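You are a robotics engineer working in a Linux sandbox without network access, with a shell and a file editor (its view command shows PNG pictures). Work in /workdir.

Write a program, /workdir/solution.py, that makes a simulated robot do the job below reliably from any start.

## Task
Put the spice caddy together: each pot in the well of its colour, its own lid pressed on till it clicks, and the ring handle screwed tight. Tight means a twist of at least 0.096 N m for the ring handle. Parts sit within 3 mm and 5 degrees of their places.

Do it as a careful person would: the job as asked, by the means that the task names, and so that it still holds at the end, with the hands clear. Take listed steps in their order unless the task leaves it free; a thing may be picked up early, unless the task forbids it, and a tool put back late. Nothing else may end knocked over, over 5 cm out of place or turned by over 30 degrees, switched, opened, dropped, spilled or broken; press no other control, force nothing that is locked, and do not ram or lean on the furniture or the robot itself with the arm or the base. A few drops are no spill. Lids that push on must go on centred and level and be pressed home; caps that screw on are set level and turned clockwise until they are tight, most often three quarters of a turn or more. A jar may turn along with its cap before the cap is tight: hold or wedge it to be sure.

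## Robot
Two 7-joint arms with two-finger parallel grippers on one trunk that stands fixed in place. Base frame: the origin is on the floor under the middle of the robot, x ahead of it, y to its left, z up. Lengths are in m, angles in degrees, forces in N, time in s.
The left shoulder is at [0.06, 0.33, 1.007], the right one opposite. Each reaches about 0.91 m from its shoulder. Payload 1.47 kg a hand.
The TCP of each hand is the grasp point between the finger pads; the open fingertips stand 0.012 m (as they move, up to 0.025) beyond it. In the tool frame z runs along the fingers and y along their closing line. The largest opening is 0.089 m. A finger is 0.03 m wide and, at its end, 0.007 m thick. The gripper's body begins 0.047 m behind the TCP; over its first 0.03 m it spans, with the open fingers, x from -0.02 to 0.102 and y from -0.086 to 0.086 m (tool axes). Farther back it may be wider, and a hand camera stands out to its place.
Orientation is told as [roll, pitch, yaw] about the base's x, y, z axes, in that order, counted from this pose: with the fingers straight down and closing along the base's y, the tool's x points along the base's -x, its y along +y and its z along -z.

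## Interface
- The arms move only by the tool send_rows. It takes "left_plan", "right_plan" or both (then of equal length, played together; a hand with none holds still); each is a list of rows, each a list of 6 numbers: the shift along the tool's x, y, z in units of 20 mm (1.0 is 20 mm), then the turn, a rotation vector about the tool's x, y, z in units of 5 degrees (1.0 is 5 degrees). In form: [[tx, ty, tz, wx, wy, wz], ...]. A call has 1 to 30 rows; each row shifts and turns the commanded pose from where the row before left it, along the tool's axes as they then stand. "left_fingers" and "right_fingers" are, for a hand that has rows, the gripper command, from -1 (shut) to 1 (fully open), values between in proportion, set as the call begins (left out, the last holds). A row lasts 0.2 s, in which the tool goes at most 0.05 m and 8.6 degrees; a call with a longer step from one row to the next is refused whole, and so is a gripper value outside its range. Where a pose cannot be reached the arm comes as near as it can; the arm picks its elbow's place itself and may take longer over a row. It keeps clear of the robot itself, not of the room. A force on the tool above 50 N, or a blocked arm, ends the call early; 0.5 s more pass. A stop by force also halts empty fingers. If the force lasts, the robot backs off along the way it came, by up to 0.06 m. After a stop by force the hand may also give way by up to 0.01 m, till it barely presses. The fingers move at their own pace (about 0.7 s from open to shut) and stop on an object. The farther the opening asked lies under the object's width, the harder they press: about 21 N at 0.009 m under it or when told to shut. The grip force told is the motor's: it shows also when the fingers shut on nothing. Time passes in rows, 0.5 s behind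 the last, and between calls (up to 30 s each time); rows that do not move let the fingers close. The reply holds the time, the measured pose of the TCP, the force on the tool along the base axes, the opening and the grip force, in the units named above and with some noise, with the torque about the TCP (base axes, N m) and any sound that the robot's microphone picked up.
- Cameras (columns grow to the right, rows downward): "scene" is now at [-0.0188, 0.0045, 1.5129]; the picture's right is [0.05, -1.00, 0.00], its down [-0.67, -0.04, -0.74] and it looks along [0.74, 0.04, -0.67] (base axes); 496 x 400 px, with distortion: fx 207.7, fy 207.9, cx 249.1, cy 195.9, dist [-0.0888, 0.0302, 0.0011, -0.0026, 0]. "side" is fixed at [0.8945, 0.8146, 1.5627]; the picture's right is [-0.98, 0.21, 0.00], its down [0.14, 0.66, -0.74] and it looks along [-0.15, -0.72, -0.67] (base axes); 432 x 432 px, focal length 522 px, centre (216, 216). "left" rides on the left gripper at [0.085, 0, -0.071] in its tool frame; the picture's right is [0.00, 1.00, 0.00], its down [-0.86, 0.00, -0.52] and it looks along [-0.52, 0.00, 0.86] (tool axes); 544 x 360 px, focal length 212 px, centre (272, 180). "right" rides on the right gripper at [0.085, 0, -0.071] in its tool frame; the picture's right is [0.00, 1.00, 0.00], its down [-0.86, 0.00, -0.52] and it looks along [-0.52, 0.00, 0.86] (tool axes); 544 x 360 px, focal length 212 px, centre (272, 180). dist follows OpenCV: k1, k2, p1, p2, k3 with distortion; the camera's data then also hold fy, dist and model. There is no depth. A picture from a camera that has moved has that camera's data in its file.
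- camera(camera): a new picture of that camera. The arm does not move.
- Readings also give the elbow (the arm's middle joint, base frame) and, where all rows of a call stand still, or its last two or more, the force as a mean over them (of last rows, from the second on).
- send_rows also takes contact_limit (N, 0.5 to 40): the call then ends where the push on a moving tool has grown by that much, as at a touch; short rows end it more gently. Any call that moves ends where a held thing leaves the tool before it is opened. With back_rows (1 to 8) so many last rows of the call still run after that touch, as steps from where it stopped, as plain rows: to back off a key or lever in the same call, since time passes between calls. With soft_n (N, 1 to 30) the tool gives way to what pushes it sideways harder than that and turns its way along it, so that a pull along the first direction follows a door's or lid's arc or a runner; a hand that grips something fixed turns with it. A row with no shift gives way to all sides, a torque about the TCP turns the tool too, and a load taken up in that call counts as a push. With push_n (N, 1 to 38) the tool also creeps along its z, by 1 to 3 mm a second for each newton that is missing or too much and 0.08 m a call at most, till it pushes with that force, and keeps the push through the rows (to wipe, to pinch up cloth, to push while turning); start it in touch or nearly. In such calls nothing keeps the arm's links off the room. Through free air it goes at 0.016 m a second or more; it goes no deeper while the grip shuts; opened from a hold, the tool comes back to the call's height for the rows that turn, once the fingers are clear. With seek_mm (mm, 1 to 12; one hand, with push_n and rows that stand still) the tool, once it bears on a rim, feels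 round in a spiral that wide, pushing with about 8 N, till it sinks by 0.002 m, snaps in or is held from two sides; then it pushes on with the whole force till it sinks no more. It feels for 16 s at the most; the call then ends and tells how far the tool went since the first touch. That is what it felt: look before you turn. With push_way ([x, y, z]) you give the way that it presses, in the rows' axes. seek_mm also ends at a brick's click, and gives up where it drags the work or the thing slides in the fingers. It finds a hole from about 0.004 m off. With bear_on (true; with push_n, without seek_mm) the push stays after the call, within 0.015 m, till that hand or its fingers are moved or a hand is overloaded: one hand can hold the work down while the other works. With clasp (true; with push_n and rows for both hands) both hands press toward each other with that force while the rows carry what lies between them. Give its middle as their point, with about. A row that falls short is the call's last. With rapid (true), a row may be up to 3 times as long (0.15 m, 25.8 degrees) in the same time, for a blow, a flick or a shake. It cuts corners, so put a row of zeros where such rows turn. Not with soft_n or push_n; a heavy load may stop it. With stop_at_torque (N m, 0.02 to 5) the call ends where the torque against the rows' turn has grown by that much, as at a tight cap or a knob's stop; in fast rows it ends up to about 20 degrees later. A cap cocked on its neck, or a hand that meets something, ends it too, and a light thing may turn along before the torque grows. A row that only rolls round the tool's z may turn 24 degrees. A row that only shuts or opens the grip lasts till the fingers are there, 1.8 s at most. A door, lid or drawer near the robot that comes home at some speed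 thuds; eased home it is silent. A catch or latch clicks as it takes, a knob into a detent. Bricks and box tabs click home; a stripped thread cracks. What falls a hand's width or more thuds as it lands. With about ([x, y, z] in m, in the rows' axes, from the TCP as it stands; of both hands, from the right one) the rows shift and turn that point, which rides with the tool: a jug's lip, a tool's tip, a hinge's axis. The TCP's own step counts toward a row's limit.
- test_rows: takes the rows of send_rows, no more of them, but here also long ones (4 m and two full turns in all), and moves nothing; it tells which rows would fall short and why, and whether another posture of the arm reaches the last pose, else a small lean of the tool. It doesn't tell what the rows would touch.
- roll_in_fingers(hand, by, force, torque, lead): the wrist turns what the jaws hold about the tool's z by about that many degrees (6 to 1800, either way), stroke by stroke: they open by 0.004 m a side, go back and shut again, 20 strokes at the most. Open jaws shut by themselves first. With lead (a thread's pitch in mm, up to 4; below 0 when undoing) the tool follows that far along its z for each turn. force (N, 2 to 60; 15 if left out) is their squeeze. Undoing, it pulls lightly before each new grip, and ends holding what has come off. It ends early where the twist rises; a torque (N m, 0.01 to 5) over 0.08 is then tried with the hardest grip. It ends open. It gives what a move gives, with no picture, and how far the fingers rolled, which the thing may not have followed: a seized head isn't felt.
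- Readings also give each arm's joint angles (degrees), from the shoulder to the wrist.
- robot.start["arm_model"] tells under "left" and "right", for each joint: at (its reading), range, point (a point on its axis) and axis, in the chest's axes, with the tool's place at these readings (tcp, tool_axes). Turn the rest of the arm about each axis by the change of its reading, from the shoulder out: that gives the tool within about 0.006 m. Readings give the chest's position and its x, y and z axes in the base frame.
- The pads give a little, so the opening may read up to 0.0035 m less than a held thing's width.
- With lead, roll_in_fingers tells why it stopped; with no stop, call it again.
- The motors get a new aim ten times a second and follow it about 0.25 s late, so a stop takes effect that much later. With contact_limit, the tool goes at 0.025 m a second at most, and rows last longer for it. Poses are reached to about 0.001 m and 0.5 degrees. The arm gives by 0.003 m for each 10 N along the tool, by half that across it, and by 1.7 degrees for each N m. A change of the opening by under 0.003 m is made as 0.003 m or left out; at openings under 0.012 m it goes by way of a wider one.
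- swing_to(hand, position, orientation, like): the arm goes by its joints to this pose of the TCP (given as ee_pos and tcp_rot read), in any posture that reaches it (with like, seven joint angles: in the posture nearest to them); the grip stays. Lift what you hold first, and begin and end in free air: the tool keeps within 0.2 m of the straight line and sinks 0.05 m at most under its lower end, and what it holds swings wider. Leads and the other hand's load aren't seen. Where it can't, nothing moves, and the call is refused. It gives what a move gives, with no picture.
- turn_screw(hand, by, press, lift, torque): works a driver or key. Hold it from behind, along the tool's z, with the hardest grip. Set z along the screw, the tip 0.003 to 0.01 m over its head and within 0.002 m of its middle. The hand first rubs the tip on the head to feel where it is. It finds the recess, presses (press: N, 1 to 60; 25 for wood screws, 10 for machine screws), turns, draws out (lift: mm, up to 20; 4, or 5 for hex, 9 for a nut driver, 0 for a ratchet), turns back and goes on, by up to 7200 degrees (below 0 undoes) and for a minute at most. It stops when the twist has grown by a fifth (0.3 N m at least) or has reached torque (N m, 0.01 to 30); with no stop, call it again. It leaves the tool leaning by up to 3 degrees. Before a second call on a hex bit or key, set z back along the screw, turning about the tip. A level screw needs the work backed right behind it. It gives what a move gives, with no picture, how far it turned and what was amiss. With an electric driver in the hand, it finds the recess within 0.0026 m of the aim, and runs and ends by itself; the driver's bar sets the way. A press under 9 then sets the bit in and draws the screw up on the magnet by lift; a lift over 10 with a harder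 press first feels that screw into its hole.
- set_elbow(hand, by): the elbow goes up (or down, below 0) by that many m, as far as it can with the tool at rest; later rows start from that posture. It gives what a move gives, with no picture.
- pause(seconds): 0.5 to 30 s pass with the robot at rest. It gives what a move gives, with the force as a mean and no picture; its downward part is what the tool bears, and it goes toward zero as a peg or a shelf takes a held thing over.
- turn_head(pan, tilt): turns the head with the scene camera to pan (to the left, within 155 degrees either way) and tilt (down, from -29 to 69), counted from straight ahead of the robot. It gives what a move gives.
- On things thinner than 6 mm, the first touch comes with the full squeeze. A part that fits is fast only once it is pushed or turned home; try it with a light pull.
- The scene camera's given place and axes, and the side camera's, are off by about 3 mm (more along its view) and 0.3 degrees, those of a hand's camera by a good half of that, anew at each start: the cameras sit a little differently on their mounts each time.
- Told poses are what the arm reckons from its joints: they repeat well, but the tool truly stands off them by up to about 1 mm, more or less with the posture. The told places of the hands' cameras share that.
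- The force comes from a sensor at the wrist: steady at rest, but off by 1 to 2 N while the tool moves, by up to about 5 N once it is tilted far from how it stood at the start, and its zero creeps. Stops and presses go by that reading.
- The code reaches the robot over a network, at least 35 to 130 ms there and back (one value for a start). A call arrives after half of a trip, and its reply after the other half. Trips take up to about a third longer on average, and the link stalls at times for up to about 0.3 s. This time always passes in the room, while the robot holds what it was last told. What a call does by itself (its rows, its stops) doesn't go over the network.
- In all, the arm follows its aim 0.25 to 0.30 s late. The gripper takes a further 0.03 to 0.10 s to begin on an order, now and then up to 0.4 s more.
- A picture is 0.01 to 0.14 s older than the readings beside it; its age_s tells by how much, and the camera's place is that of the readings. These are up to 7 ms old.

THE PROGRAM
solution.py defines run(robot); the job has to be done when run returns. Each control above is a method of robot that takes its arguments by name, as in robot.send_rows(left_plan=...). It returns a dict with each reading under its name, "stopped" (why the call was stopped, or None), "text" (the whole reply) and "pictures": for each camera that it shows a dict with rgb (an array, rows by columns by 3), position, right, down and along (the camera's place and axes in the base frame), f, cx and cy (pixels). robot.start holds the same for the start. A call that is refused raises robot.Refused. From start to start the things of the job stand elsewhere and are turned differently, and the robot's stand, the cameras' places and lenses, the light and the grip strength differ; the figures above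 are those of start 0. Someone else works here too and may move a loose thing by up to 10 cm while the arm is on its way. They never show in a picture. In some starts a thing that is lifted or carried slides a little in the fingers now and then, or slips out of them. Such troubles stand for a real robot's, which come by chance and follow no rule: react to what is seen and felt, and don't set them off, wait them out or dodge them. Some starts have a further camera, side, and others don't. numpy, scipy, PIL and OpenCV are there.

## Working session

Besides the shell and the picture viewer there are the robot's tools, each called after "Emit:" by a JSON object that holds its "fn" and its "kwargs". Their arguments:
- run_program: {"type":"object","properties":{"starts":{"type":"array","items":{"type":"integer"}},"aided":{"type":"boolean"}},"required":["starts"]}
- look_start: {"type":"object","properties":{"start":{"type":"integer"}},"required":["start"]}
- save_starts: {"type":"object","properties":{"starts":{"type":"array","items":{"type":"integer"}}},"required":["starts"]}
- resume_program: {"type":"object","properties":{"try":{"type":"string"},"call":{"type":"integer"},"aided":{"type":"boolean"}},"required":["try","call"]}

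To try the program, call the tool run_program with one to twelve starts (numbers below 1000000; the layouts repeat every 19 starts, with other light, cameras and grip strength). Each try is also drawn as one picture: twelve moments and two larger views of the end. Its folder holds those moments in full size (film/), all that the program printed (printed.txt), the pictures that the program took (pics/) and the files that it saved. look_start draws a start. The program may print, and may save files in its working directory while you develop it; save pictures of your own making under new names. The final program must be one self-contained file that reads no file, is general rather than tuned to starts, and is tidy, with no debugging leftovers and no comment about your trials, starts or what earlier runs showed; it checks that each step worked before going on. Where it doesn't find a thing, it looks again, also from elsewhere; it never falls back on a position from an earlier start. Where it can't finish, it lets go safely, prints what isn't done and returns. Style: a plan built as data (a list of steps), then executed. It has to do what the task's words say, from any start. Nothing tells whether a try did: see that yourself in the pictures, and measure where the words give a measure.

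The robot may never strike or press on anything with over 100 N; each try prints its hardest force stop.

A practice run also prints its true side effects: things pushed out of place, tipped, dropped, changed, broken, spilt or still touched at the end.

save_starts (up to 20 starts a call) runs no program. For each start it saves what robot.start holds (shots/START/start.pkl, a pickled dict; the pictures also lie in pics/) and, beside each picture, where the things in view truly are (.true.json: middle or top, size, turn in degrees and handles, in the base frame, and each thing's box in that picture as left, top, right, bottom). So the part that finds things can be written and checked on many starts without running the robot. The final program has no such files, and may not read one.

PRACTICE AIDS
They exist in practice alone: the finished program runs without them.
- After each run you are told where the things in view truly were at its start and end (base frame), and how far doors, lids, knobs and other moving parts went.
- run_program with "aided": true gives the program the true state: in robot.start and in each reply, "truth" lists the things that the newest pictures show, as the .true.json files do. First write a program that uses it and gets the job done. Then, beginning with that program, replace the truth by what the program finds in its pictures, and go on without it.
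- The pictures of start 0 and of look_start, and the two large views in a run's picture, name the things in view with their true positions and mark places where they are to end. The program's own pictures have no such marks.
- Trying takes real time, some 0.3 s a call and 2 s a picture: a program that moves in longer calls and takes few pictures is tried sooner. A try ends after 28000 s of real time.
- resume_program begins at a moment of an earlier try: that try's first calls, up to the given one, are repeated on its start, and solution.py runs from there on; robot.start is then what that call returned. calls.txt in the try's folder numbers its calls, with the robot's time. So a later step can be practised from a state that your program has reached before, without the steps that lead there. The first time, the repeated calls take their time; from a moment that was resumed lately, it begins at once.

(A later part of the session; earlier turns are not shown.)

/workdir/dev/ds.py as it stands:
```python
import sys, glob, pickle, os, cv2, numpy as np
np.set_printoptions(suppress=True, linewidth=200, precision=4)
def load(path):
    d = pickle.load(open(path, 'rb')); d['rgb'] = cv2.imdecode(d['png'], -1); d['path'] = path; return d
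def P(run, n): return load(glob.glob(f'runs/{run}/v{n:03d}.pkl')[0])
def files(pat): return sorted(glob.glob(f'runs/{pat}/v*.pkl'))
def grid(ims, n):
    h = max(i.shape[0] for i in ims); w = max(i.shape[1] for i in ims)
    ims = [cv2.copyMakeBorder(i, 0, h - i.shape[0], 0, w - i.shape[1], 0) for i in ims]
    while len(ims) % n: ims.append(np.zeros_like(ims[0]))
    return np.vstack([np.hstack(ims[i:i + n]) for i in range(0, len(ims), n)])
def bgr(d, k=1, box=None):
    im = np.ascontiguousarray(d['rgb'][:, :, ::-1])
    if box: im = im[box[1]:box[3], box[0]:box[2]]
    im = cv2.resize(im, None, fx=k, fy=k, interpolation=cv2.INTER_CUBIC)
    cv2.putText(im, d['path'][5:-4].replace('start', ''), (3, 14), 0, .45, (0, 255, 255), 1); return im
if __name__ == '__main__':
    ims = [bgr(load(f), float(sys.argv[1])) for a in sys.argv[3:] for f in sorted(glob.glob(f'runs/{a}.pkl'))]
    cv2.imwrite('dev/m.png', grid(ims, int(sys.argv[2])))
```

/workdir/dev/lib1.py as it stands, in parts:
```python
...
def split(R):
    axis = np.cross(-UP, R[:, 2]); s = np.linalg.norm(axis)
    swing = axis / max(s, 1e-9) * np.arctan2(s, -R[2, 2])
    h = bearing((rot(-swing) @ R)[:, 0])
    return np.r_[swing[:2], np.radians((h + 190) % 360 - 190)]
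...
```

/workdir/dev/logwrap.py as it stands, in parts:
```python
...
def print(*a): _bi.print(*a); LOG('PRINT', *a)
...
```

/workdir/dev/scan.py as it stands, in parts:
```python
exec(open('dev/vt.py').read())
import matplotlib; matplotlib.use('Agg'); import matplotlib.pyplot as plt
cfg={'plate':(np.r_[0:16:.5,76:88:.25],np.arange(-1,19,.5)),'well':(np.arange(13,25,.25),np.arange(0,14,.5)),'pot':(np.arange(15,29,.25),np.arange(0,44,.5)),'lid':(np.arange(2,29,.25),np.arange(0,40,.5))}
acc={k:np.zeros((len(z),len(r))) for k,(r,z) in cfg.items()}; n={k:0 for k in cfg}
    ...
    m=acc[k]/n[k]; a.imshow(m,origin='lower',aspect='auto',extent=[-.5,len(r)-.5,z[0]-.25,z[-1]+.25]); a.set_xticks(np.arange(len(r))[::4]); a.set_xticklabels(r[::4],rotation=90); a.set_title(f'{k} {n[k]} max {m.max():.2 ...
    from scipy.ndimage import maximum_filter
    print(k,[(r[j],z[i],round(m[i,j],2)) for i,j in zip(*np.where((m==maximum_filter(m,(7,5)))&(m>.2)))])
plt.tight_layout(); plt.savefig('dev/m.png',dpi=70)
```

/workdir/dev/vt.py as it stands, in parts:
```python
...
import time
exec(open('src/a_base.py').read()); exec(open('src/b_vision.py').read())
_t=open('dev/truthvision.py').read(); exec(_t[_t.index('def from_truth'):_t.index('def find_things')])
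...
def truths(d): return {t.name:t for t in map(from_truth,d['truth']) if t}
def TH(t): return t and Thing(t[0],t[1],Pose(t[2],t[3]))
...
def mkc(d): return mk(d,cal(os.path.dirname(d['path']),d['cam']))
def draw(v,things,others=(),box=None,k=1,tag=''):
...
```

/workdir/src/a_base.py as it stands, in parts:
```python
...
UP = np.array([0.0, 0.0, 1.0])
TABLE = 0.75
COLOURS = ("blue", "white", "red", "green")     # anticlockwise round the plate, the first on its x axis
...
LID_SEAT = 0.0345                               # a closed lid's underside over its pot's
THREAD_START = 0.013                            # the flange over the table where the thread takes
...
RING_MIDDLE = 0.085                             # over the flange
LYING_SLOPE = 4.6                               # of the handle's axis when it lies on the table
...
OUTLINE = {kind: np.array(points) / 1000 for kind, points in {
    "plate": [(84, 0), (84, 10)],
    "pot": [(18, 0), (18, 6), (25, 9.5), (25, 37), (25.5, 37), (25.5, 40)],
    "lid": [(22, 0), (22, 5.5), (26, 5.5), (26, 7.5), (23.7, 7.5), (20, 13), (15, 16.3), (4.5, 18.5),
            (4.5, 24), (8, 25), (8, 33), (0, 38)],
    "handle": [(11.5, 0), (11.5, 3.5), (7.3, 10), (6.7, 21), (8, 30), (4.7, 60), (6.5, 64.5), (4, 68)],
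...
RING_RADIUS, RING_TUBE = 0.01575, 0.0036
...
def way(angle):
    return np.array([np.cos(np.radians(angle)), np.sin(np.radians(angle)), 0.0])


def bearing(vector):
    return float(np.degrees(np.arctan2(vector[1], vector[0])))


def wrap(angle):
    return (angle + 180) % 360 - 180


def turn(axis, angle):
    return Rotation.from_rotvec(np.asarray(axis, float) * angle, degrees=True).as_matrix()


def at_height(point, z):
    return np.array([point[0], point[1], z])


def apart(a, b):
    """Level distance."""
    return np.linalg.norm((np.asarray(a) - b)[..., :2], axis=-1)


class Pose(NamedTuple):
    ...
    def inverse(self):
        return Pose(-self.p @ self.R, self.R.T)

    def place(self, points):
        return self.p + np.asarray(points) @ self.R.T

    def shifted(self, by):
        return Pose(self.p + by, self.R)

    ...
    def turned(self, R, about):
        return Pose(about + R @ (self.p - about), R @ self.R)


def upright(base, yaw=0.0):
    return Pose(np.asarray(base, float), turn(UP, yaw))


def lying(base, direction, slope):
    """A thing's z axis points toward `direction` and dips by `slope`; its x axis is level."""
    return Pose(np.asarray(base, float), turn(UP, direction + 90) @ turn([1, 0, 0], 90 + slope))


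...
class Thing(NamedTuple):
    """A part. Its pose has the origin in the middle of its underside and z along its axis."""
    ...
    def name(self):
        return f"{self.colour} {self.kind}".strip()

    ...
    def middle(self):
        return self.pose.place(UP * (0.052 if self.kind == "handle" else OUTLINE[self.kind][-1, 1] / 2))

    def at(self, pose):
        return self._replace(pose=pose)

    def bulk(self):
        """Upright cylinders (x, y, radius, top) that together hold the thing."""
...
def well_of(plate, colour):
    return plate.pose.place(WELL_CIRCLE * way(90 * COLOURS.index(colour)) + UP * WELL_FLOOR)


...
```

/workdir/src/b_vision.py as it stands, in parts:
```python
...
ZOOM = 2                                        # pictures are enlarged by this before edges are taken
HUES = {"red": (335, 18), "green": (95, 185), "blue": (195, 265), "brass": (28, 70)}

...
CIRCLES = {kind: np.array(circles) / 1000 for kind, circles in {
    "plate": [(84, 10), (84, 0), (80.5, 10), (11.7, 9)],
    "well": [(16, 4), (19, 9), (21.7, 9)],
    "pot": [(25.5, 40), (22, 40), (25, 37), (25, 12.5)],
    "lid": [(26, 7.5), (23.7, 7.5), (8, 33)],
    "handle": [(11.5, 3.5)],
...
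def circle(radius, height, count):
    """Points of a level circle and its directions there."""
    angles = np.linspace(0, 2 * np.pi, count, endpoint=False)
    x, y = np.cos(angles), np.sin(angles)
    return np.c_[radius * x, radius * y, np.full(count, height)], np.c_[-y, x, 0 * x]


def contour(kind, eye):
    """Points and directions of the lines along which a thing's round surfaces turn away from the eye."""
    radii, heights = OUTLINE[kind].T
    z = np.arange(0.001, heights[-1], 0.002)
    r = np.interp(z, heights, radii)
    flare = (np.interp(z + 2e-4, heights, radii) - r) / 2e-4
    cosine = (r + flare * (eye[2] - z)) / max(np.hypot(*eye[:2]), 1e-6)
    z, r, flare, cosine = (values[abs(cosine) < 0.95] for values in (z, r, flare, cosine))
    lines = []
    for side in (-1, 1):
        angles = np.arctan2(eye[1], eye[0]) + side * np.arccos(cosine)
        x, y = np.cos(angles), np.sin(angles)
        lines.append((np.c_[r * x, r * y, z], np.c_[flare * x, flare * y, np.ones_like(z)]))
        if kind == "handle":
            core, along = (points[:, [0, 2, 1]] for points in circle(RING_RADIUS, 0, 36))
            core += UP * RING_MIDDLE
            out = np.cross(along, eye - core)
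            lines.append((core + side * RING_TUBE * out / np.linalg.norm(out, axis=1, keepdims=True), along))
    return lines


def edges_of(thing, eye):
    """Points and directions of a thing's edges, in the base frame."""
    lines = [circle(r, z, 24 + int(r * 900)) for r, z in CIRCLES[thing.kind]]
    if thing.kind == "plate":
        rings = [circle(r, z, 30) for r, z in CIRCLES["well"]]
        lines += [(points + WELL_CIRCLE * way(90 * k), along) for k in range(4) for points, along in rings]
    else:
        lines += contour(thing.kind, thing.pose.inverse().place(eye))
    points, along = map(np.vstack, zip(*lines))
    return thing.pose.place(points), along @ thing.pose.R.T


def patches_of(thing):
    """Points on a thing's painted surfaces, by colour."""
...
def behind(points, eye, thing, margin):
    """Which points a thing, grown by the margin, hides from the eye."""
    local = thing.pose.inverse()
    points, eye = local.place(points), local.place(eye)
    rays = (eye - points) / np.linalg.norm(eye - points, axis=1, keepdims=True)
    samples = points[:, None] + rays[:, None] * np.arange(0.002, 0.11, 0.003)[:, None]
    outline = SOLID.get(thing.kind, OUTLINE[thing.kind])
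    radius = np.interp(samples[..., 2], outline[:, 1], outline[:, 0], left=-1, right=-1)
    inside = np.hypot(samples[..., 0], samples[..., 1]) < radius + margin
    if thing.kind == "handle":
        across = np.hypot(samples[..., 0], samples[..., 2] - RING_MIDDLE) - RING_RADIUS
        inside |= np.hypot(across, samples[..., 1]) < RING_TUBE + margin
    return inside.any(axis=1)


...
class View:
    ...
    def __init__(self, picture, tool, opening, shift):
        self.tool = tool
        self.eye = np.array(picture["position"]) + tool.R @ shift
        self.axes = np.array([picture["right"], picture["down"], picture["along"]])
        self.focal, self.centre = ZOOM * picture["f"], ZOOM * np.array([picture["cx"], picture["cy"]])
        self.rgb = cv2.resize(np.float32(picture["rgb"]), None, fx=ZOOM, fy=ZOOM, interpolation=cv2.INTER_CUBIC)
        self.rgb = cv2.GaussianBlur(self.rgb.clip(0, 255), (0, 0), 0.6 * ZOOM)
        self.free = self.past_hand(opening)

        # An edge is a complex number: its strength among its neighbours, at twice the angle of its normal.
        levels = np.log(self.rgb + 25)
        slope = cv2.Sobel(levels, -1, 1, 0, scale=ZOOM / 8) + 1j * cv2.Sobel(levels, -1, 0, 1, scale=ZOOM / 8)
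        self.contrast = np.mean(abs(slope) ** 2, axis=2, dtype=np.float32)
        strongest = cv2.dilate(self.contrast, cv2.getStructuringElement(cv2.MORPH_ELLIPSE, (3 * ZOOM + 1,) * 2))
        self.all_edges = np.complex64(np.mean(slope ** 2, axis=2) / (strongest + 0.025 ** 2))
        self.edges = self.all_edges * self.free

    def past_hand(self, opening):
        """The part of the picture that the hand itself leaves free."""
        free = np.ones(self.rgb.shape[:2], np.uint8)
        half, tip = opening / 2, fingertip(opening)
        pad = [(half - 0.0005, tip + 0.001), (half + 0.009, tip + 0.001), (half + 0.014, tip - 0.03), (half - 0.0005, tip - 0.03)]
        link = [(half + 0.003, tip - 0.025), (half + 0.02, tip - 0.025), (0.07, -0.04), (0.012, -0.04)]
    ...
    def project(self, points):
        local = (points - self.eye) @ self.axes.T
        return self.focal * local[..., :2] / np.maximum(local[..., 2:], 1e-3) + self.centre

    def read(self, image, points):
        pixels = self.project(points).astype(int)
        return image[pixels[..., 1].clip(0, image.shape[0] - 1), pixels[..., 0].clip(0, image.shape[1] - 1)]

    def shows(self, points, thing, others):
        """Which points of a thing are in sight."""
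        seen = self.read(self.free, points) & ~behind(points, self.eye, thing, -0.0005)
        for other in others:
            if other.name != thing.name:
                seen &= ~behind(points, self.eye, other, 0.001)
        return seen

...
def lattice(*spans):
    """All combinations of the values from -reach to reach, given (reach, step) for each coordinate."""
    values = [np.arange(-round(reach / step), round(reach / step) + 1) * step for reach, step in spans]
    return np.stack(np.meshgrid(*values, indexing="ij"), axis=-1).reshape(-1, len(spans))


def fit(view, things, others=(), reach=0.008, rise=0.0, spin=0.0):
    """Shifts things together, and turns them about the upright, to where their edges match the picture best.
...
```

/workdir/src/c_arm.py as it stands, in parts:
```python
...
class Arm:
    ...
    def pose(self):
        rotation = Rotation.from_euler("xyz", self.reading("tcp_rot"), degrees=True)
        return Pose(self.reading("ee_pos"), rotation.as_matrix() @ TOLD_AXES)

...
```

```bash
cd /workdir; python3 - <<'E'
s=open('dev/scan.py').read()
s=s.replace("import matplotlib; matplotlib.use('Agg'); import matplotlib.pyplot as plt\n","")
s=s[:s.index('fig,ax')]+'''
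from scipy.ndimage import maximum_filter
ims=[]
for k,(r,z) in cfg.items():
    m=acc[k]/n[k]
    print(k,n[k],[(float(r[j]),float(z[i]),round(float(m[i,j]),2)) for i,j in zip(*np.where((m==maximum_filter(m,(7,5)))&(m>.2)))])
    im=cv2.resize(cv2.applyColorMap((m.clip(0,1)*255).astype(np.uint8)[::-1].copy(),cv2.COLORMAP_TURBO),(400,480),interpolation=cv2.INTER_NEAREST)
    for j in range(0,len(r),8): cv2.putText(im,'|%g'%r[j],(int((j+.5)*400/len(r))-2,475),0,.35,(255,255,255),1)
    for i in range(4,len(z),8): cv2.putText(im,'-%g'%z[i],(0,int(480-(i+.5)*480/len(z))+3),0,.35,(255,255,255),1)
    ims.append(im)
cv2.imwrite('dev/m.png',np.hstack(ims))
'''
open('dev/scan.py','w').write(s)
E
python3 dev/scan.py
```

```text
plate 54 [(80.5, -1.0, 0.24), (78.0, 4.0, 0.4), (12.0, 7.5, 0.38), (80.5, 9.5, 0.46), (84.0, 10.0, 0.55), (1.5, 17.0, 0.24)]
well 54 [(19.5, 3.0, 0.36), (21.75, 3.5, 0.34), (16.0, 4.0, 0.61), (18.5, 5.0, 0.34), (20.25, 5.5, 0.38), (19.25, 9.0, 0.38), (21.75, 9.5, 0.37)]
pot 118 [(20.75, 4.0, 0.27), (23.25, 9.0, 0.36), (17.5, 12.5, 0.29), (25.25, 15.5, 0.24), (16.5, 16.5, 0.29), (24.75, 35.5, 0.33), (22.5, 40.0, 0.53), (25.5, 40.0, 0.55)]
lid 98 [(26.25, 7.0, 0.54), (23.5, 8.0, 0.63), (8.0, 33.0, 0.63)]
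```

View /workdir/dev/m.png

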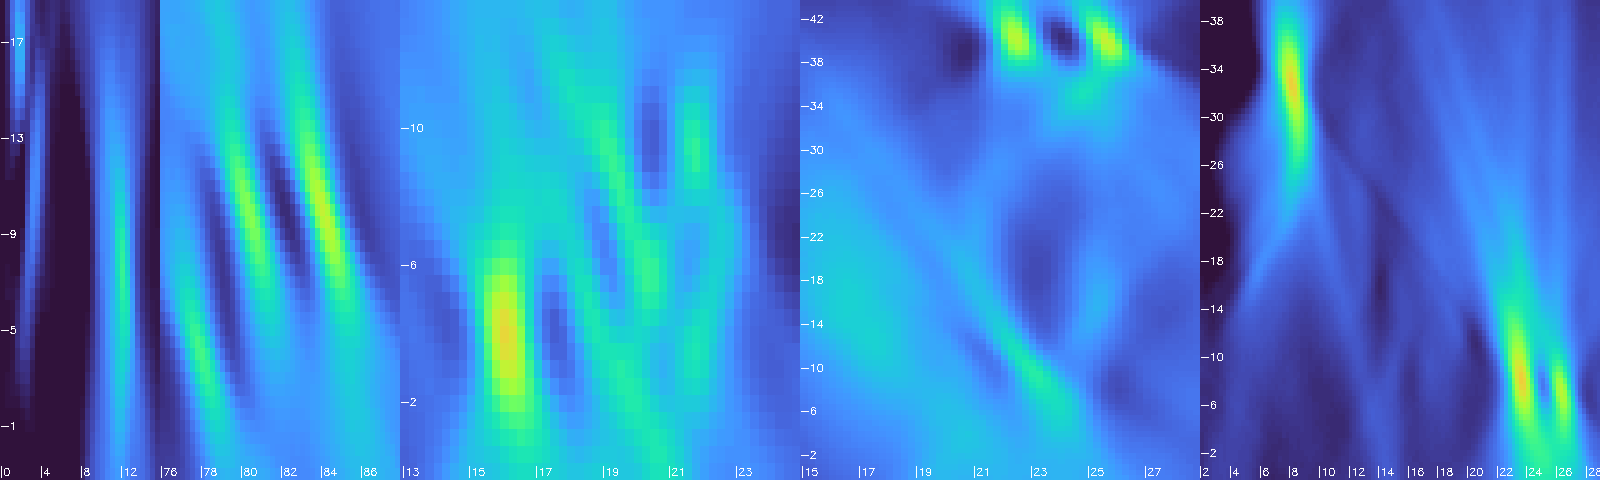

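```bash
cd /workdir; python3 - <<'E'
s=open('src/b_vision.py').read()
s=s.replace('''    "plate": [(84, 10), (84, 0), (80.5, 10), (11.7, 9)],
    "well": [(16, 4), (19, 9), (21.7, 9)],
    "pot": [(25.5, 40), (22, 40), (25, 37), (25, 12.5)],
    "lid": [(26, 7.5), (23.7, 7.5), (8, 33)],''','''    "plate": [(84, 10), (80.4, 10), (78, 4), (12, 8)],
    "well": [(16, 4), (19.2, 9), (21.7, 9)],
    "pot": [(25.5, 40), (22.5, 40), (22.9, 9.5), (25, 36), (25, 13)],
    "lid": [(26.2, 7), (23.5, 8), (8, 33)],''')
s=s.replace('''    inside = np.hypot(samples[..., 0], samples[..., 1]) < radius + margin
''','''    aside = np.hypot(samples[..., 0], samples[..., 1])
    inside = aside < radius + margin
    if thing.kind == "pot" and margin < 0:
        inside &= (aside > 0.023) | (samples[..., 2] < 0.009)
''')
open('src/b_vision.py','w').write(s)
E
cat > dev/ev.py <<'E'
exec(open('dev/vt.py').read())
rng=np.random.default_rng(0); R={}
def rec(key,f,t,true,s,v):
    h=v.tool.R[:,0]*[1,1,0]; h/=np.linalg.norm(h); e=(t.middle-true.middle)*1e3
    a=wrap(bearing(t.pose.R[:,0])-bearing(true.pose.R[:,0])) if t.kind in('plate','handle') else 0
    R.setdefault(key,[]).append((f,e@h,e@np.cross(UP,h),e[2],a,s)); return e
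def jig(t,k=.004,a=4): return t.at(t.pose.turned(turn(UP,rng.uniform(-a,a)),t.middle).shifted([*rng.uniform(-k,k,2),0]))
for f in files(sys.argv[1]):
    d=load(f); who=d['who'].split('<')[0]
    if who=='survey': continue
    v=mkc(d); T=truths(d); L=TH(d['load']); O=list(T.values())
    if who in('pick','confirm'):
        t=min((t for t in O if t.kind!='plate'),key=lambda t:apart(t.middle,v.tool.p)-(.01 if t.kind=='lid' else 0))
        r,s=fit(v,[jig(t)],O,spin=6*(t.kind=='handle')); rec((who,t.kind,t.stands),f,r,t,s,v)
    if who in('aim_at_seat','confirm'):
        t=T['plate']; r,s=fit(v,[jig(t)],O,spin=6); ep=rec((who,'plate',L.kind if L else ''),f,r,t,s,v)
    if who=='aim_at_seat' and L.name in T:
        t=L.at(v.tool@L.pose); r,s=fit(v,[t],[],reach=.003,rise=.008); el=rec(('held',t.kind),f,r,T[L.name],s,v)
        if L.kind=='lid':
            t=T[L.colour+' pot']; r,s=fit(v,[jig(t,.002)],O,reach=.003); ep=rec((who,'pot'),f,r,t,s,v)
        R.setdefault(('rel',L.kind),[]).append((f,*(np.array(R['held',L.kind][-1][1:])-R[(who,'pot') if L.kind=='lid' else (who,'plate',L.kind)][-1][1:])))
for k,x in sorted(R.items(),key=str):
    a=np.array([r[1:] for r in x]); w=np.hypot(a[:,0],a[:,1]).argmax(); m=a[:,4].argmin()
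    print(k,len(a),'mean',a[:,:4].mean(0).round(1),'sd',a[:,:4].std(0).round(1),'worst',x[w][0][9:-4],a[w].round(1),'score %.2f min %.2f'%(a[:,4].mean(),a[m,4]),x[m][0][9:-4])
E
time python3 dev/ev.py '01[45]*'
```

```text
('aim_at_seat', 'plate', 'handle') 5 mean [-0.2 -0.3  0.   0.4] sd [1.  0.7 0.  3.3] worst start17/v191 [-1.7  0.9  0.  -4.6  0.6] score 0.62 min 0.56 start0/v189
('aim_at_seat', 'plate', 'lid') 22 mean [-0.1 -0.   0.   0.7] sd [0.9 0.6 0.  2.3] worst start0/v158 [ 2.3 -1.3  0.  -0.6  0.5] score 0.66 min 0.48 start0/v158
('aim_at_seat', 'plate', 'pot') 24 mean [-0.1 -0.3  0.  -0. ] sd [0.8 0.8 0.  0.6] worst start1/v038 [ 2.6 -0.9  0.   2.2  0.5] score 0.63 min 0.50 start1/v038
('aim_at_seat', 'pot') 22 mean [-0.1  0.1  0.   0. ] sd [0.7 0.6 0.  0. ] worst start0/v107 [ 1.5 -2.   0.   0.   0.5] score 0.57 min 0.44 start1/v162
('confirm', 'handle', np.True_) 4 mean [-2.  -0.  -0.  -0.6] sd [4.3 0.4 0.  2. ] worst start3/v195 [-6.7 -0.8  0.   1.3  0.3] score 0.29 min 0.20 start2/v202
('confirm', 'lid', np.True_) 20 mean [-0.3  0.   0.   0. ] sd [0.6 0.4 0.  0. ] worst start0/v115 [ 0.9 -1.1  0.   0.   0.4] score 0.61 min 0.41 start1/v127
('confirm', 'plate', '') 48 mean [ 0.  -0.2  0.  -0.1] sd [0.8 0.6 0.  2.5] worst start1/v044 [ 1.9 -1.3  0.   1.8  0.5] score 0.66 min 0.54 start1/v044
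('confirm', 'pot', np.True_) 24 mean [0.  0.1 0.  0. ] sd [0.6 0.5 0.  0. ] worst start0/v043 [ 1.8 -0.3  0.   0.   0.5] score 0.55 min 0.45 start1/v044
('held', 'handle') 5 mean [ 0.  -0.7 -1.5 -0.2] sd [1.1 0.8 2.4 0.3] worst start1/v243 [ 2.1  0.1 -3.1 -0.6  0.3] score 0.41 min 0.28 start1/v243
('held', 'lid') 22 mean [-0.4  0.2 -0.2  0. ] sd [0.5 0.5 0.8 0. ] worst start0/v158 [ 0.8 -1.1  1.   0.   0.6] score 0.53 min 0.38 start0/v107
('held', 'pot') 24 mean [ 0.2 -0.1  0.4  0. ] sd [0.5 0.7 0.6 0. ] worst start0/v070 [ 0.7 -1.6  0.2  0.   0.6] score 0.54 min 0.48 start17/v035
('pick', 'handle', np.False_) 8 mean [0.4 0.1 0.  0.1] sd [0.8 0.6 0.  0.4] worst start17/v160 [-1.6  1.4  0.   1.   0.5] score 0.54 min 0.47 start17/v160
('pick', 'handle', np.True_) 5 mean [ 0.7 -0.6 -0.   1.3] sd [0.5 0.5 0.  2.5] worst start0/v183 [ 1.3 -1.5 -0.   4.6  0.5] score 0.38 min 0.30 start1/v237
('pick', 'lid', np.True_) 25 mean [-0.2 -0.1  0.   0. ] sd [0.5 0.6 0.  0. ] worst start0/v152 [ 0.9 -1.7  0.   0.   0.7] score 0.77 min 0.52 start1/v114
('pick', 'pot', np.True_) 25 mean [0.1 0.  0.  0. ] sd [0.6 0.7 0.  0. ] worst start1/v032 [1.7 0.8 0.  0.  0.5] score 0.64 min 0.48 start1/v032
('rel', 'handle') 5 mean [ 0.2 -0.5 -1.5 -0.6] sd [1.  0.3 2.4 3.3] worst start1/v243 [ 1.7 -0.1 -3.1  0.8 -0.3] score -0.21 min -0.35 start1/v243
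('rel', 'lid') 22 mean [-0.3  0.1 -0.2  0. ] sd [0.6 0.5 0.8 0. ] worst start1/v162 [-1.  -1.3 -0.8  0.   0.1] score -0.04 min -0.16 start17/v120
('rel', 'pot') 24 mean [0.2 0.2 0.4 0. ] sd [0.6 0.4 0.6 0.6] worst start1/v038 [-1.8  0.1  1.7 -2.2  0. ] score -0.09 min -0.17 start1/v021
real	0m27.673s
user	0m51.874s
sys	0m1.176s
```

```bash
cd /workdir; cat > dev/t.py <<'E'
exec(open('dev/vt.py').read())
ims=[];raw=[]
for f in files('01[45]*'):
    d=load(f); L=TH(d['load'])
    if not L or L.kind!='handle': continue
    v=mkc(d); t=L.at(v.tool@L.pose); r,s=fit(v,[t],[],reach=.003,rise=.008)
    ims.append(draw(v,[r],box=(r.pose.place(UP*.07),110),k=1.5,tag=f[9:-4])); raw.append(draw(v,[],box=(r.pose.place(UP*.07),110),k=1.5))
cv2.imwrite('dev/m.png',grid(ims+raw,5))
E
python3 dev/t.py
```

```text
(no output)
```

View /workdir/dev/m.png

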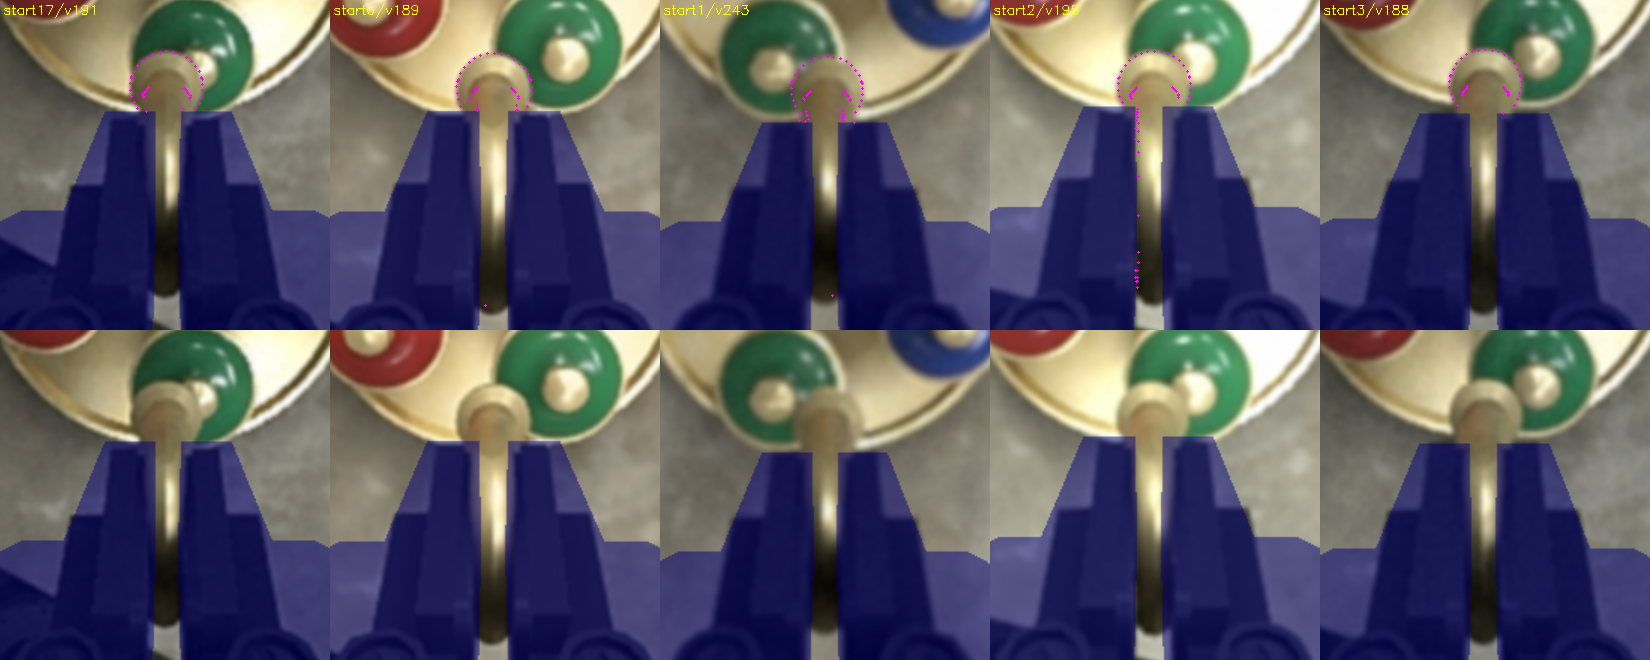

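```bash
cd /workdir; python3 - <<'E'
s=open('src/b_vision.py').read()
old=s[s.index('def contour('):s.index('def edges_of(')]
new='''def contour(r, z, dr, dz, eye):
    """Where a surface of revolution turns away from the eye, given points of its outline and their directions."""
    cosine = (r * dz + dr * (eye[2] - z)) / (dz * np.hypot(*eye[:2]) + 1e-9)
    r, z, dr, dz, cosine = (np.tile(values[abs(cosine) < 0.9], 2) for values in (r, z, dr, dz, cosine))
    angles = np.arctan2(eye[1], eye[0]) + np.arccos(cosine) * np.repeat([-1, 1], len(r) // 2)
    x, y = np.cos(angles), np.sin(angles)
    return np.c_[r * x, r * y, z], np.c_[dr * x, dr * y, dz]


def ring_contour(eye):
    """The contour of the handle's ring: along the tube, and round it where it is seen end on."""
    eye = (eye - UP * RING_MIDDLE)[[0, 2, 1]]
    core, along = circle(RING_RADIUS, 0, 36)
    out = np.cross(along, eye - core)
    sideways = np.linalg.norm(out, axis=1) > 0.4 * np.linalg.norm(eye)
    out *= RING_TUBE / np.linalg.norm(out, axis=1, keepdims=True)
    lines = [((core + side * out)[sideways], along[sideways]) for side in (-1, 1)]
    if abs(eye[2]) < 0.3 * np.linalg.norm(eye):
        tube, round_tube = (values[:, :2].T for values in circle(RING_TUBE, 0, 48))
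        outer = tube[0] > RING_TUBE / 2
        lines.append(contour(RING_RADIUS + tube[0, outer], tube[1, outer], *round_tube[:, outer], eye))
    return [(points[:, [0, 2, 1]] + UP * RING_MIDDLE, along[:, [0, 2, 1]]) for points, along in lines]


'''
s=s.replace(old,new)
s=s.replace('''        lines += contour(thing.kind, thing.pose.inverse().place(eye))
''','''        eye = thing.pose.inverse().place(eye)
        radii, heights = OUTLINE[thing.kind].T
        z = np.arange(0.001, heights[-1], 0.002)
        r = np.interp(z, heights, radii)
        lines.append(contour(r, z, np.interp(z + 2e-4, heights, radii) - r, np.full(len(z), 2e-4), eye))
        lines += ring_contour(eye) if thing.kind == "handle" else []
''')
s=s.replace('''        self.edges = self.all_edges * self.free
''','''        self.edges = self.all_edges * self.free

        hue, saturation, _ = cv2.split(cv2.cvtColor(self.rgb / 255, cv2.COLOR_RGB2HSV))
        self.paint = {colour: self.free & (saturation > 0.25) & ((hue - low) % 360 < span)
                      for colour, (low, span) in HUES.items()}
        self.paint["white"] = self.free & (saturation < 0.2)
''')
s=s.replace('''HUES = {"red": (335, 18), "green": (95, 185), "blue": (195, 265), "brass": (28, 70)}''','''HUES = {"red": (335, 40), "green": (95, 90), "blue": (200, 60)}     # from, and how far''')
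s+='''

# ---------------------------------------------------------------- finding things in pictures

LEAST_MATCH = {"plate": 0.3, "pot": 0.3, "lid": 0.3, "handle": 0.25}


def seat_of(plate, kind, colour):
    """Where the underside of a part belongs."""
    if kind == "handle":
        return plate.pose.place(UP * THREAD_START)
    return well_of(plate, colour) + UP * (LID_SEAT if kind == "lid" else 0.0)


def assembly(plate, mounted):
    """The plate and what is mounted on it, given by name."""
    parts = [Thing(kind, colour, None) for kind, colour in product(("pot", "lid"), COLOURS)]
    return [plate] + [part.at(upright(seat_of(plate, part.kind, part.colour))) for part in parts if part.name in mounted]


def colour_of(view, thing, others):
    """The colour of a pot or lid, or nothing where the picture leaves it open."""
    points = patches_of(thing)[thing.colour]
    if thing.kind == "pot":
        outward = points - thing.pose.place(np.outer((points - thing.pose.p) @ thing.pose.R[:, 2], UP))
        sight = view.eye - points
        points = points[np.sum(outward * sight, axis=1) > 0.25 * 0.025 * np.linalg.norm(sight, axis=1)]
    points = points[view.shows(points, thing, others)]
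    if len(points) < 12:
        return ""
    shares = {colour: view.read(view.paint[colour], points).mean() for colour in HUES}
    best = max(shares, key=shares.get)
    if shares[best] > (0.25 if thing.kind == "pot" else 0.5):
        return best
    return "white" if shares[best] < 0.08 and view.read(view.paint["white"], points).mean() > 0.35 else ""


def round_places(view, circles, count):
    """The places on the table where level circles (radius, height) match best."""
    foot = at_height(view.eye, TABLE)
    points, along = map(np.vstack, zip(*[circle(r, z, 32) for r, z in circles]))
    shifts = lattice((0.3, 0.002), (0.5, 0.002), (0, 1))
    busy = cv2.dilate(view.contrast * view.free, np.ones((9, 9))) > 0.04 ** 2
    shifts = shifts[sum(view.read(busy, foot + shifts + point).astype(int) for point in points[:32:4]) >= 4]
    scores, places = view.match(foot + points, along, shifts), []
    while len(places) < count and len(scores) and scores.max() > 0.2:
        places.append(foot + shifts[scores.argmax()])
        scores[apart(foot + shifts, places[-1]) < 0.012] = 0
    return places


def find_plate(view, mounted):
    """Finds the plate by its rim, and the way it is turned by the colours on it."""
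    def painted(plate):
        return sum(view.read(view.paint[colour], points).mean() for thing in assembly(plate, mounted)
                   for colour, points in patches_of(thing).items() if colour in HUES)

    found = []
    for place in round_places(view, CIRCLES["plate"][:2], 3):
        plate = max((Thing("plate", "", upright(place, yaw)) for yaw in range(0, 360, 6)), key=painted)
        if painted(plate) > 0.1:
            found.append(fit(view, assembly(plate, mounted), reach=0.004, spin=12))
    plate, match = max(found, key=lambda pair: pair[1], default=(None, 0))
    return plate if match > LEAST_MATCH["plate"] else None


def find_things(view, mounted):
    """The plate and the loose parts that rest on the table in their usual way."""
    plate = find_plate(view, mounted)
    things, found = assembly(plate, mounted) if plate else [], []
    for kind in ("pot", "lid"):
        if not all(f"{colour} {kind}" in mounted for colour in COLOURS):
            found += [fit(view, [Thing(kind, "", upright(place))], things, reach=0.004)
                      for place in round_places(view, CIRCLES[kind][:2], 16)]
    rims = [(RING_RADIUS + side * RING_TUBE, RING_TUBE) for side in (-1, 1)]
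    for place in round_places(view, rims, 8) if "handle" not in mounted else []:
        guesses = [Thing("handle", "", lying(place - way(yaw) * RING_MIDDLE + UP * 0.0115, yaw, LYING_SLOPE))
                   for yaw in range(0, 360, 5)]
        guess = max(guesses, key=lambda handle: view.match(*edges_of(handle, view.eye), np.zeros((1, 3))))
        found.append(fit(view, [guess], things, reach=0.004, spin=4))
    for thing, match in sorted(found, key=lambda pair: -pair[1]):
        if match < LEAST_MATCH[thing.kind] or any(overlap(thing, other) for other in things):
            continue
        if thing.kind != "handle":
            thing = thing._replace(colour=colour_of(view, thing, things))
        if thing.name not in [other.name for other in things] or thing.name == "pot":
            things.append(thing)
        DEBUG.append((thing, match))
    return [thing for thing in things if thing.name not in (*mounted, "pot", "lid")]
DEBUG=[]

def overlap(a, b):
    a, b = a.bulk(), b.bulk()
    return np.min(apart(a[:, None], b) - a[:, 2:3] - b[:, 2]) < -0.012
'''
open('src/b_vision.py','w').write(s)
E
cat > dev/evf.py <<'E'
exec(open('dev/vt.py').read())
S={}; tt=[]
for f in files(sys.argv[1]):
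    d=load(f)
    if not d['who'].startswith('survey'): continue
    v=mkc(d); T=truths(d); DEBUG.clear(); t0=time.time(); F={t.name:t for t in find_things(v,d['mounted'])}; tt.append(time.time()-t0); out=[]
    for t,m in DEBUG:
        ok=any(x.kind==t.kind and apart(x.middle,t.middle)<.008 for x in T.values()); S.setdefault((t.kind,ok),[]).append(round(float(m),2))
    for n,t in F.items():
        if n not in T or apart(t.middle,T[n].middle)>.006 or (t.kind=='plate' and abs(wrap(bearing(t.pose.R[:,0])-bearing(T[n].pose.R[:,0])))>4) or t.pose.R[:,2]@T[n].pose.R[:,2]<.99: out.append(f'WRONG {n} {t.middle[:2].round(3)} '+str([round(float(m),2) for x,m in DEBUG if x.name==n]))
    for n,t in T.items():
        u=v.project(t.middle)/2
        if n not in F and n not in d['mounted'] and 22<u[0]<522 and 20<u[1] and v.read(v.free,t.middle) and not(t.kind=='pot' and apart(t.middle,v.eye)<.13): out.append(f'miss {n}{"" if t.stands^(t.kind=="handle") else " (odd)"} {u.round()}')
    if out: print(f[5:-4],out)
print('time',np.mean(tt).round(2),len(tt))
for k,x in sorted(S.items()): print(k,len(x),sorted(x)[:12] if k[1] else sorted(x)[-12:])
E
python3 dev/evf.py '01[45]*'
```

```text
014_start0/v006 ['WRONG handle [ 0.77  -0.115] [0.36, 0.26]']
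014_start0/v009 ['WRONG handle [ 0.77  -0.118] [0.37]']
014_start0/v011 ['WRONG white pot [0.564 0.148] [0.45]', 'WRONG handle [ 0.769 -0.116] [0.33]', 'miss green pot [279.  67.]', 'miss blue pot [368. 198.]']
014_start0/v045 ['WRONG handle [ 0.77  -0.118] [0.38]']
014_start0/v061 ['WRONG handle [ 0.769 -0.117] [0.36]', 'miss green pot [277.  68.]']
014_start17/v077 ['WRONG handle [ 0.778 -0.04 ] [0.32]']
014_start17/v183 ['miss handle (odd) [354. 176.]']
015_start0/v009 ['WRONG handle [ 0.77  -0.116] [0.37]']
015_start0/v011 ['WRONG white pot [0.564 0.148] [0.48]', 'WRONG handle [ 0.769 -0.115] [0.33]', 'miss green pot [279.  67.]', 'miss blue pot [368. 198.]']
015_start0/v030 ['WRONG handle [ 0.77  -0.117] [0.38]']
015_start0/v062 ['WRONG handle [ 0.769 -0.116] [0.33]', 'miss green pot [278.  67.]']
015_start0/v079 ['miss plate [ 65. 120.]']
015_start0/v097 ['WRONG handle [ 0.77  -0.114] [0.37]']
015_start0/v119 ['WRONG handle [ 0.767 -0.12 ] [0.37]']
015_start0/v129 ['WRONG handle [ 0.77  -0.114] [0.36]', 'miss plate [ 65. 119.]']
015_start0/v147 ['WRONG handle [ 0.771 -0.114] [0.41]']
015_start0/v168 ['WRONG handle [ 0.771 -0.114] [0.38]']
015_start0/v180 ['miss handle (odd) [210. 184.]']
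015_start1/v006 ['WRONG handle [ 0.74  -0.235] [0.48]']
015_start1/v012 ['miss blue pot [163. 189.]']
015_start1/v029 ['miss green pot [329.  72.]']
015_start1/v047 ['miss green pot [215.  73.]']
015_start1/v066 ['miss green pot [329.  73.]']
015_start1/v084 ['WRONG handle [ 0.738 -0.236] [0.46]', 'miss plate [238. 137.]']
015_start1/v095 ['WRONG handle [ 0.738 -0.235] [0.47]', 'miss plate [239. 136.]']
015_start1/v112 ['WRONG handle [ 0.738 -0.235] [0.48, 0.28]']
015_start1/v129 ['miss plate [132. 137.]']
015_start1/v153 ['miss plate [132. 136.]']
015_start1/v173 ['miss plate [131. 136.]']
015_start1/v223 ['WRONG handle [ 0.717 -0.267] [0.51, 0.29]']
015_start1/v235 ['miss handle (odd) [355. 112.]']
015_start2/v006 ['WRONG handle [ 0.775 -0.198] [0.39]']
015_start2/v009 ['miss red pot [193. 176.]', 'miss green pot [202. 126.]']
015_start2/v011 ['miss blue pot [369. 203.]']
015_start2/v048 ['WRONG handle [ 0.775 -0.198] [0.4]', 'miss red pot [194. 176.]', 'miss green pot [203. 127.]', 'miss white pot [331. 102.]']
015_start2/v066 ['WRONG handle [ 0.775 -0.197] [0.38]', 'miss red pot [194. 176.]', 'miss green pot [203. 127.]']
015_start2/v084 ['miss green pot [203. 126.]']
015_start2/v101 ['WRONG handle [ 0.775 -0.198] [0.38]', 'miss plate [212. 128.]']
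015_start2/v119 ['WRONG handle [ 0.775 -0.198] [0.39]']
015_start2/v186 ['miss handle (odd) [351. 199.]']
015_start3/v009 ['WRONG handle [ 0.762 -0.131] [0.46]']
015_start3/v029 ['miss green pot [298.  77.]']
015_start3/v061 ['miss green pot [299.  77.]']
015_start3/v097 ['WRONG handle [ 0.763 -0.132] [0.41]']
015_start3/v167 ['WRONG handle [ 0.71 -0.17] [0.44]']
015_start3/v179 ['miss handle (odd) [192. 183.]']
time 1.92 75
('handle', False) 15 [0.27, 0.28, 0.29, 0.29, 0.29, 0.37, 0.38, 0.39, 0.4, 0.46, 0.47, 0.48]
('handle', True) 59 [0.32, 0.33, 0.33, 0.33, 0.35, 0.36, 0.36, 0.36, 0.36, 0.36, 0.37, 0.37]
('lid', False) 31 [0.41, 0.41, 0.41, 0.42, 0.42, 0.46, 0.47, 0.48, 0.48, 0.5, 0.54, 0.57]
('lid', True) 182 [0.37, 0.39, 0.4, 0.41, 0.41, 0.42, 0.42, 0.42, 0.43, 0.43, 0.43, 0.43]
('pot', False) 2 [0.44, 0.44]
('pot', True) 108 [0.42, 0.43, 0.44, 0.44, 0.44, 0.44, 0.44, 0.44, 0.45, 0.46, 0.46, 0.46]
```

```bash
cd /workdir; cat > dev/t.py <<'E'
exec(open('dev/vt.py').read())
ims=[];raw=[]
for run,n,name in [('015_start0',9,'handle'),('015_start1',6,'handle'),('015_start0',11,'blue pot'),('015_start0',11,'green pot'),('015_start2',48,'red pot'),('015_start1',84,'plate')]:
    d=P(run,n); v=mkc(d); T=truths(d); DEBUG.clear(); F=find_things(v,d['mounted']); t=T[name]
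    h=110 if name=='plate' else 66
    ims.append(cv2.resize(draw(v,[x for x,m in DEBUG],box=(t.middle,h),k=2,tag=name),(264,264))); raw.append(cv2.resize(draw(v,[],box=(t.middle,h),k=2),(264,264)))
    print(name,fit(v,[t],reach=.002)[1],[(x.name,round(float(m),2)) for x,m in DEBUG if apart(x.middle,t.middle)<.02])
    if t.kind=='pot':
        p=patches_of(t)[t.colour]; p=p[v.shows(p,t,[])]; print(len(p),np.median(v.read(v.rgb,p),axis=0),{c:v.read(v.paint[c],p).mean().round(2) for c in v.paint})
cv2.imwrite('dev/m.png',grid(ims+raw,6))
E
python3 dev/t.py
```

```text
handle 0.42936775 [('handle', 0.37)]
handle 0.4627587 [('handle', 0.48)]
blue pot 0.47655997 [('white pot', 0.48)]
55 [92.7428 87.2554 92.9587] {'red': np.float64(0.0), 'green': np.float64(0.0), 'blue': np.float64(0.07), 'white': np.float64(0.87)}
green pot 0.54785556 [('pot', 0.55)]
54 [87.5589 88.7779 64.384 ] {'red': np.float64(0.0), 'green': np.float64(0.09), 'blue': np.float64(0.0), 'white': np.float64(0.06)}
red pot 0.5373172 [('pot', 0.54)]
52 [134.3111 106.3589  79.3207] {'red': np.float64(0.04), 'green': np.float64(0.0), 'blue': np.float64(0.0), 'white': np.float64(0.0)}
plate 0.32747826 []
```

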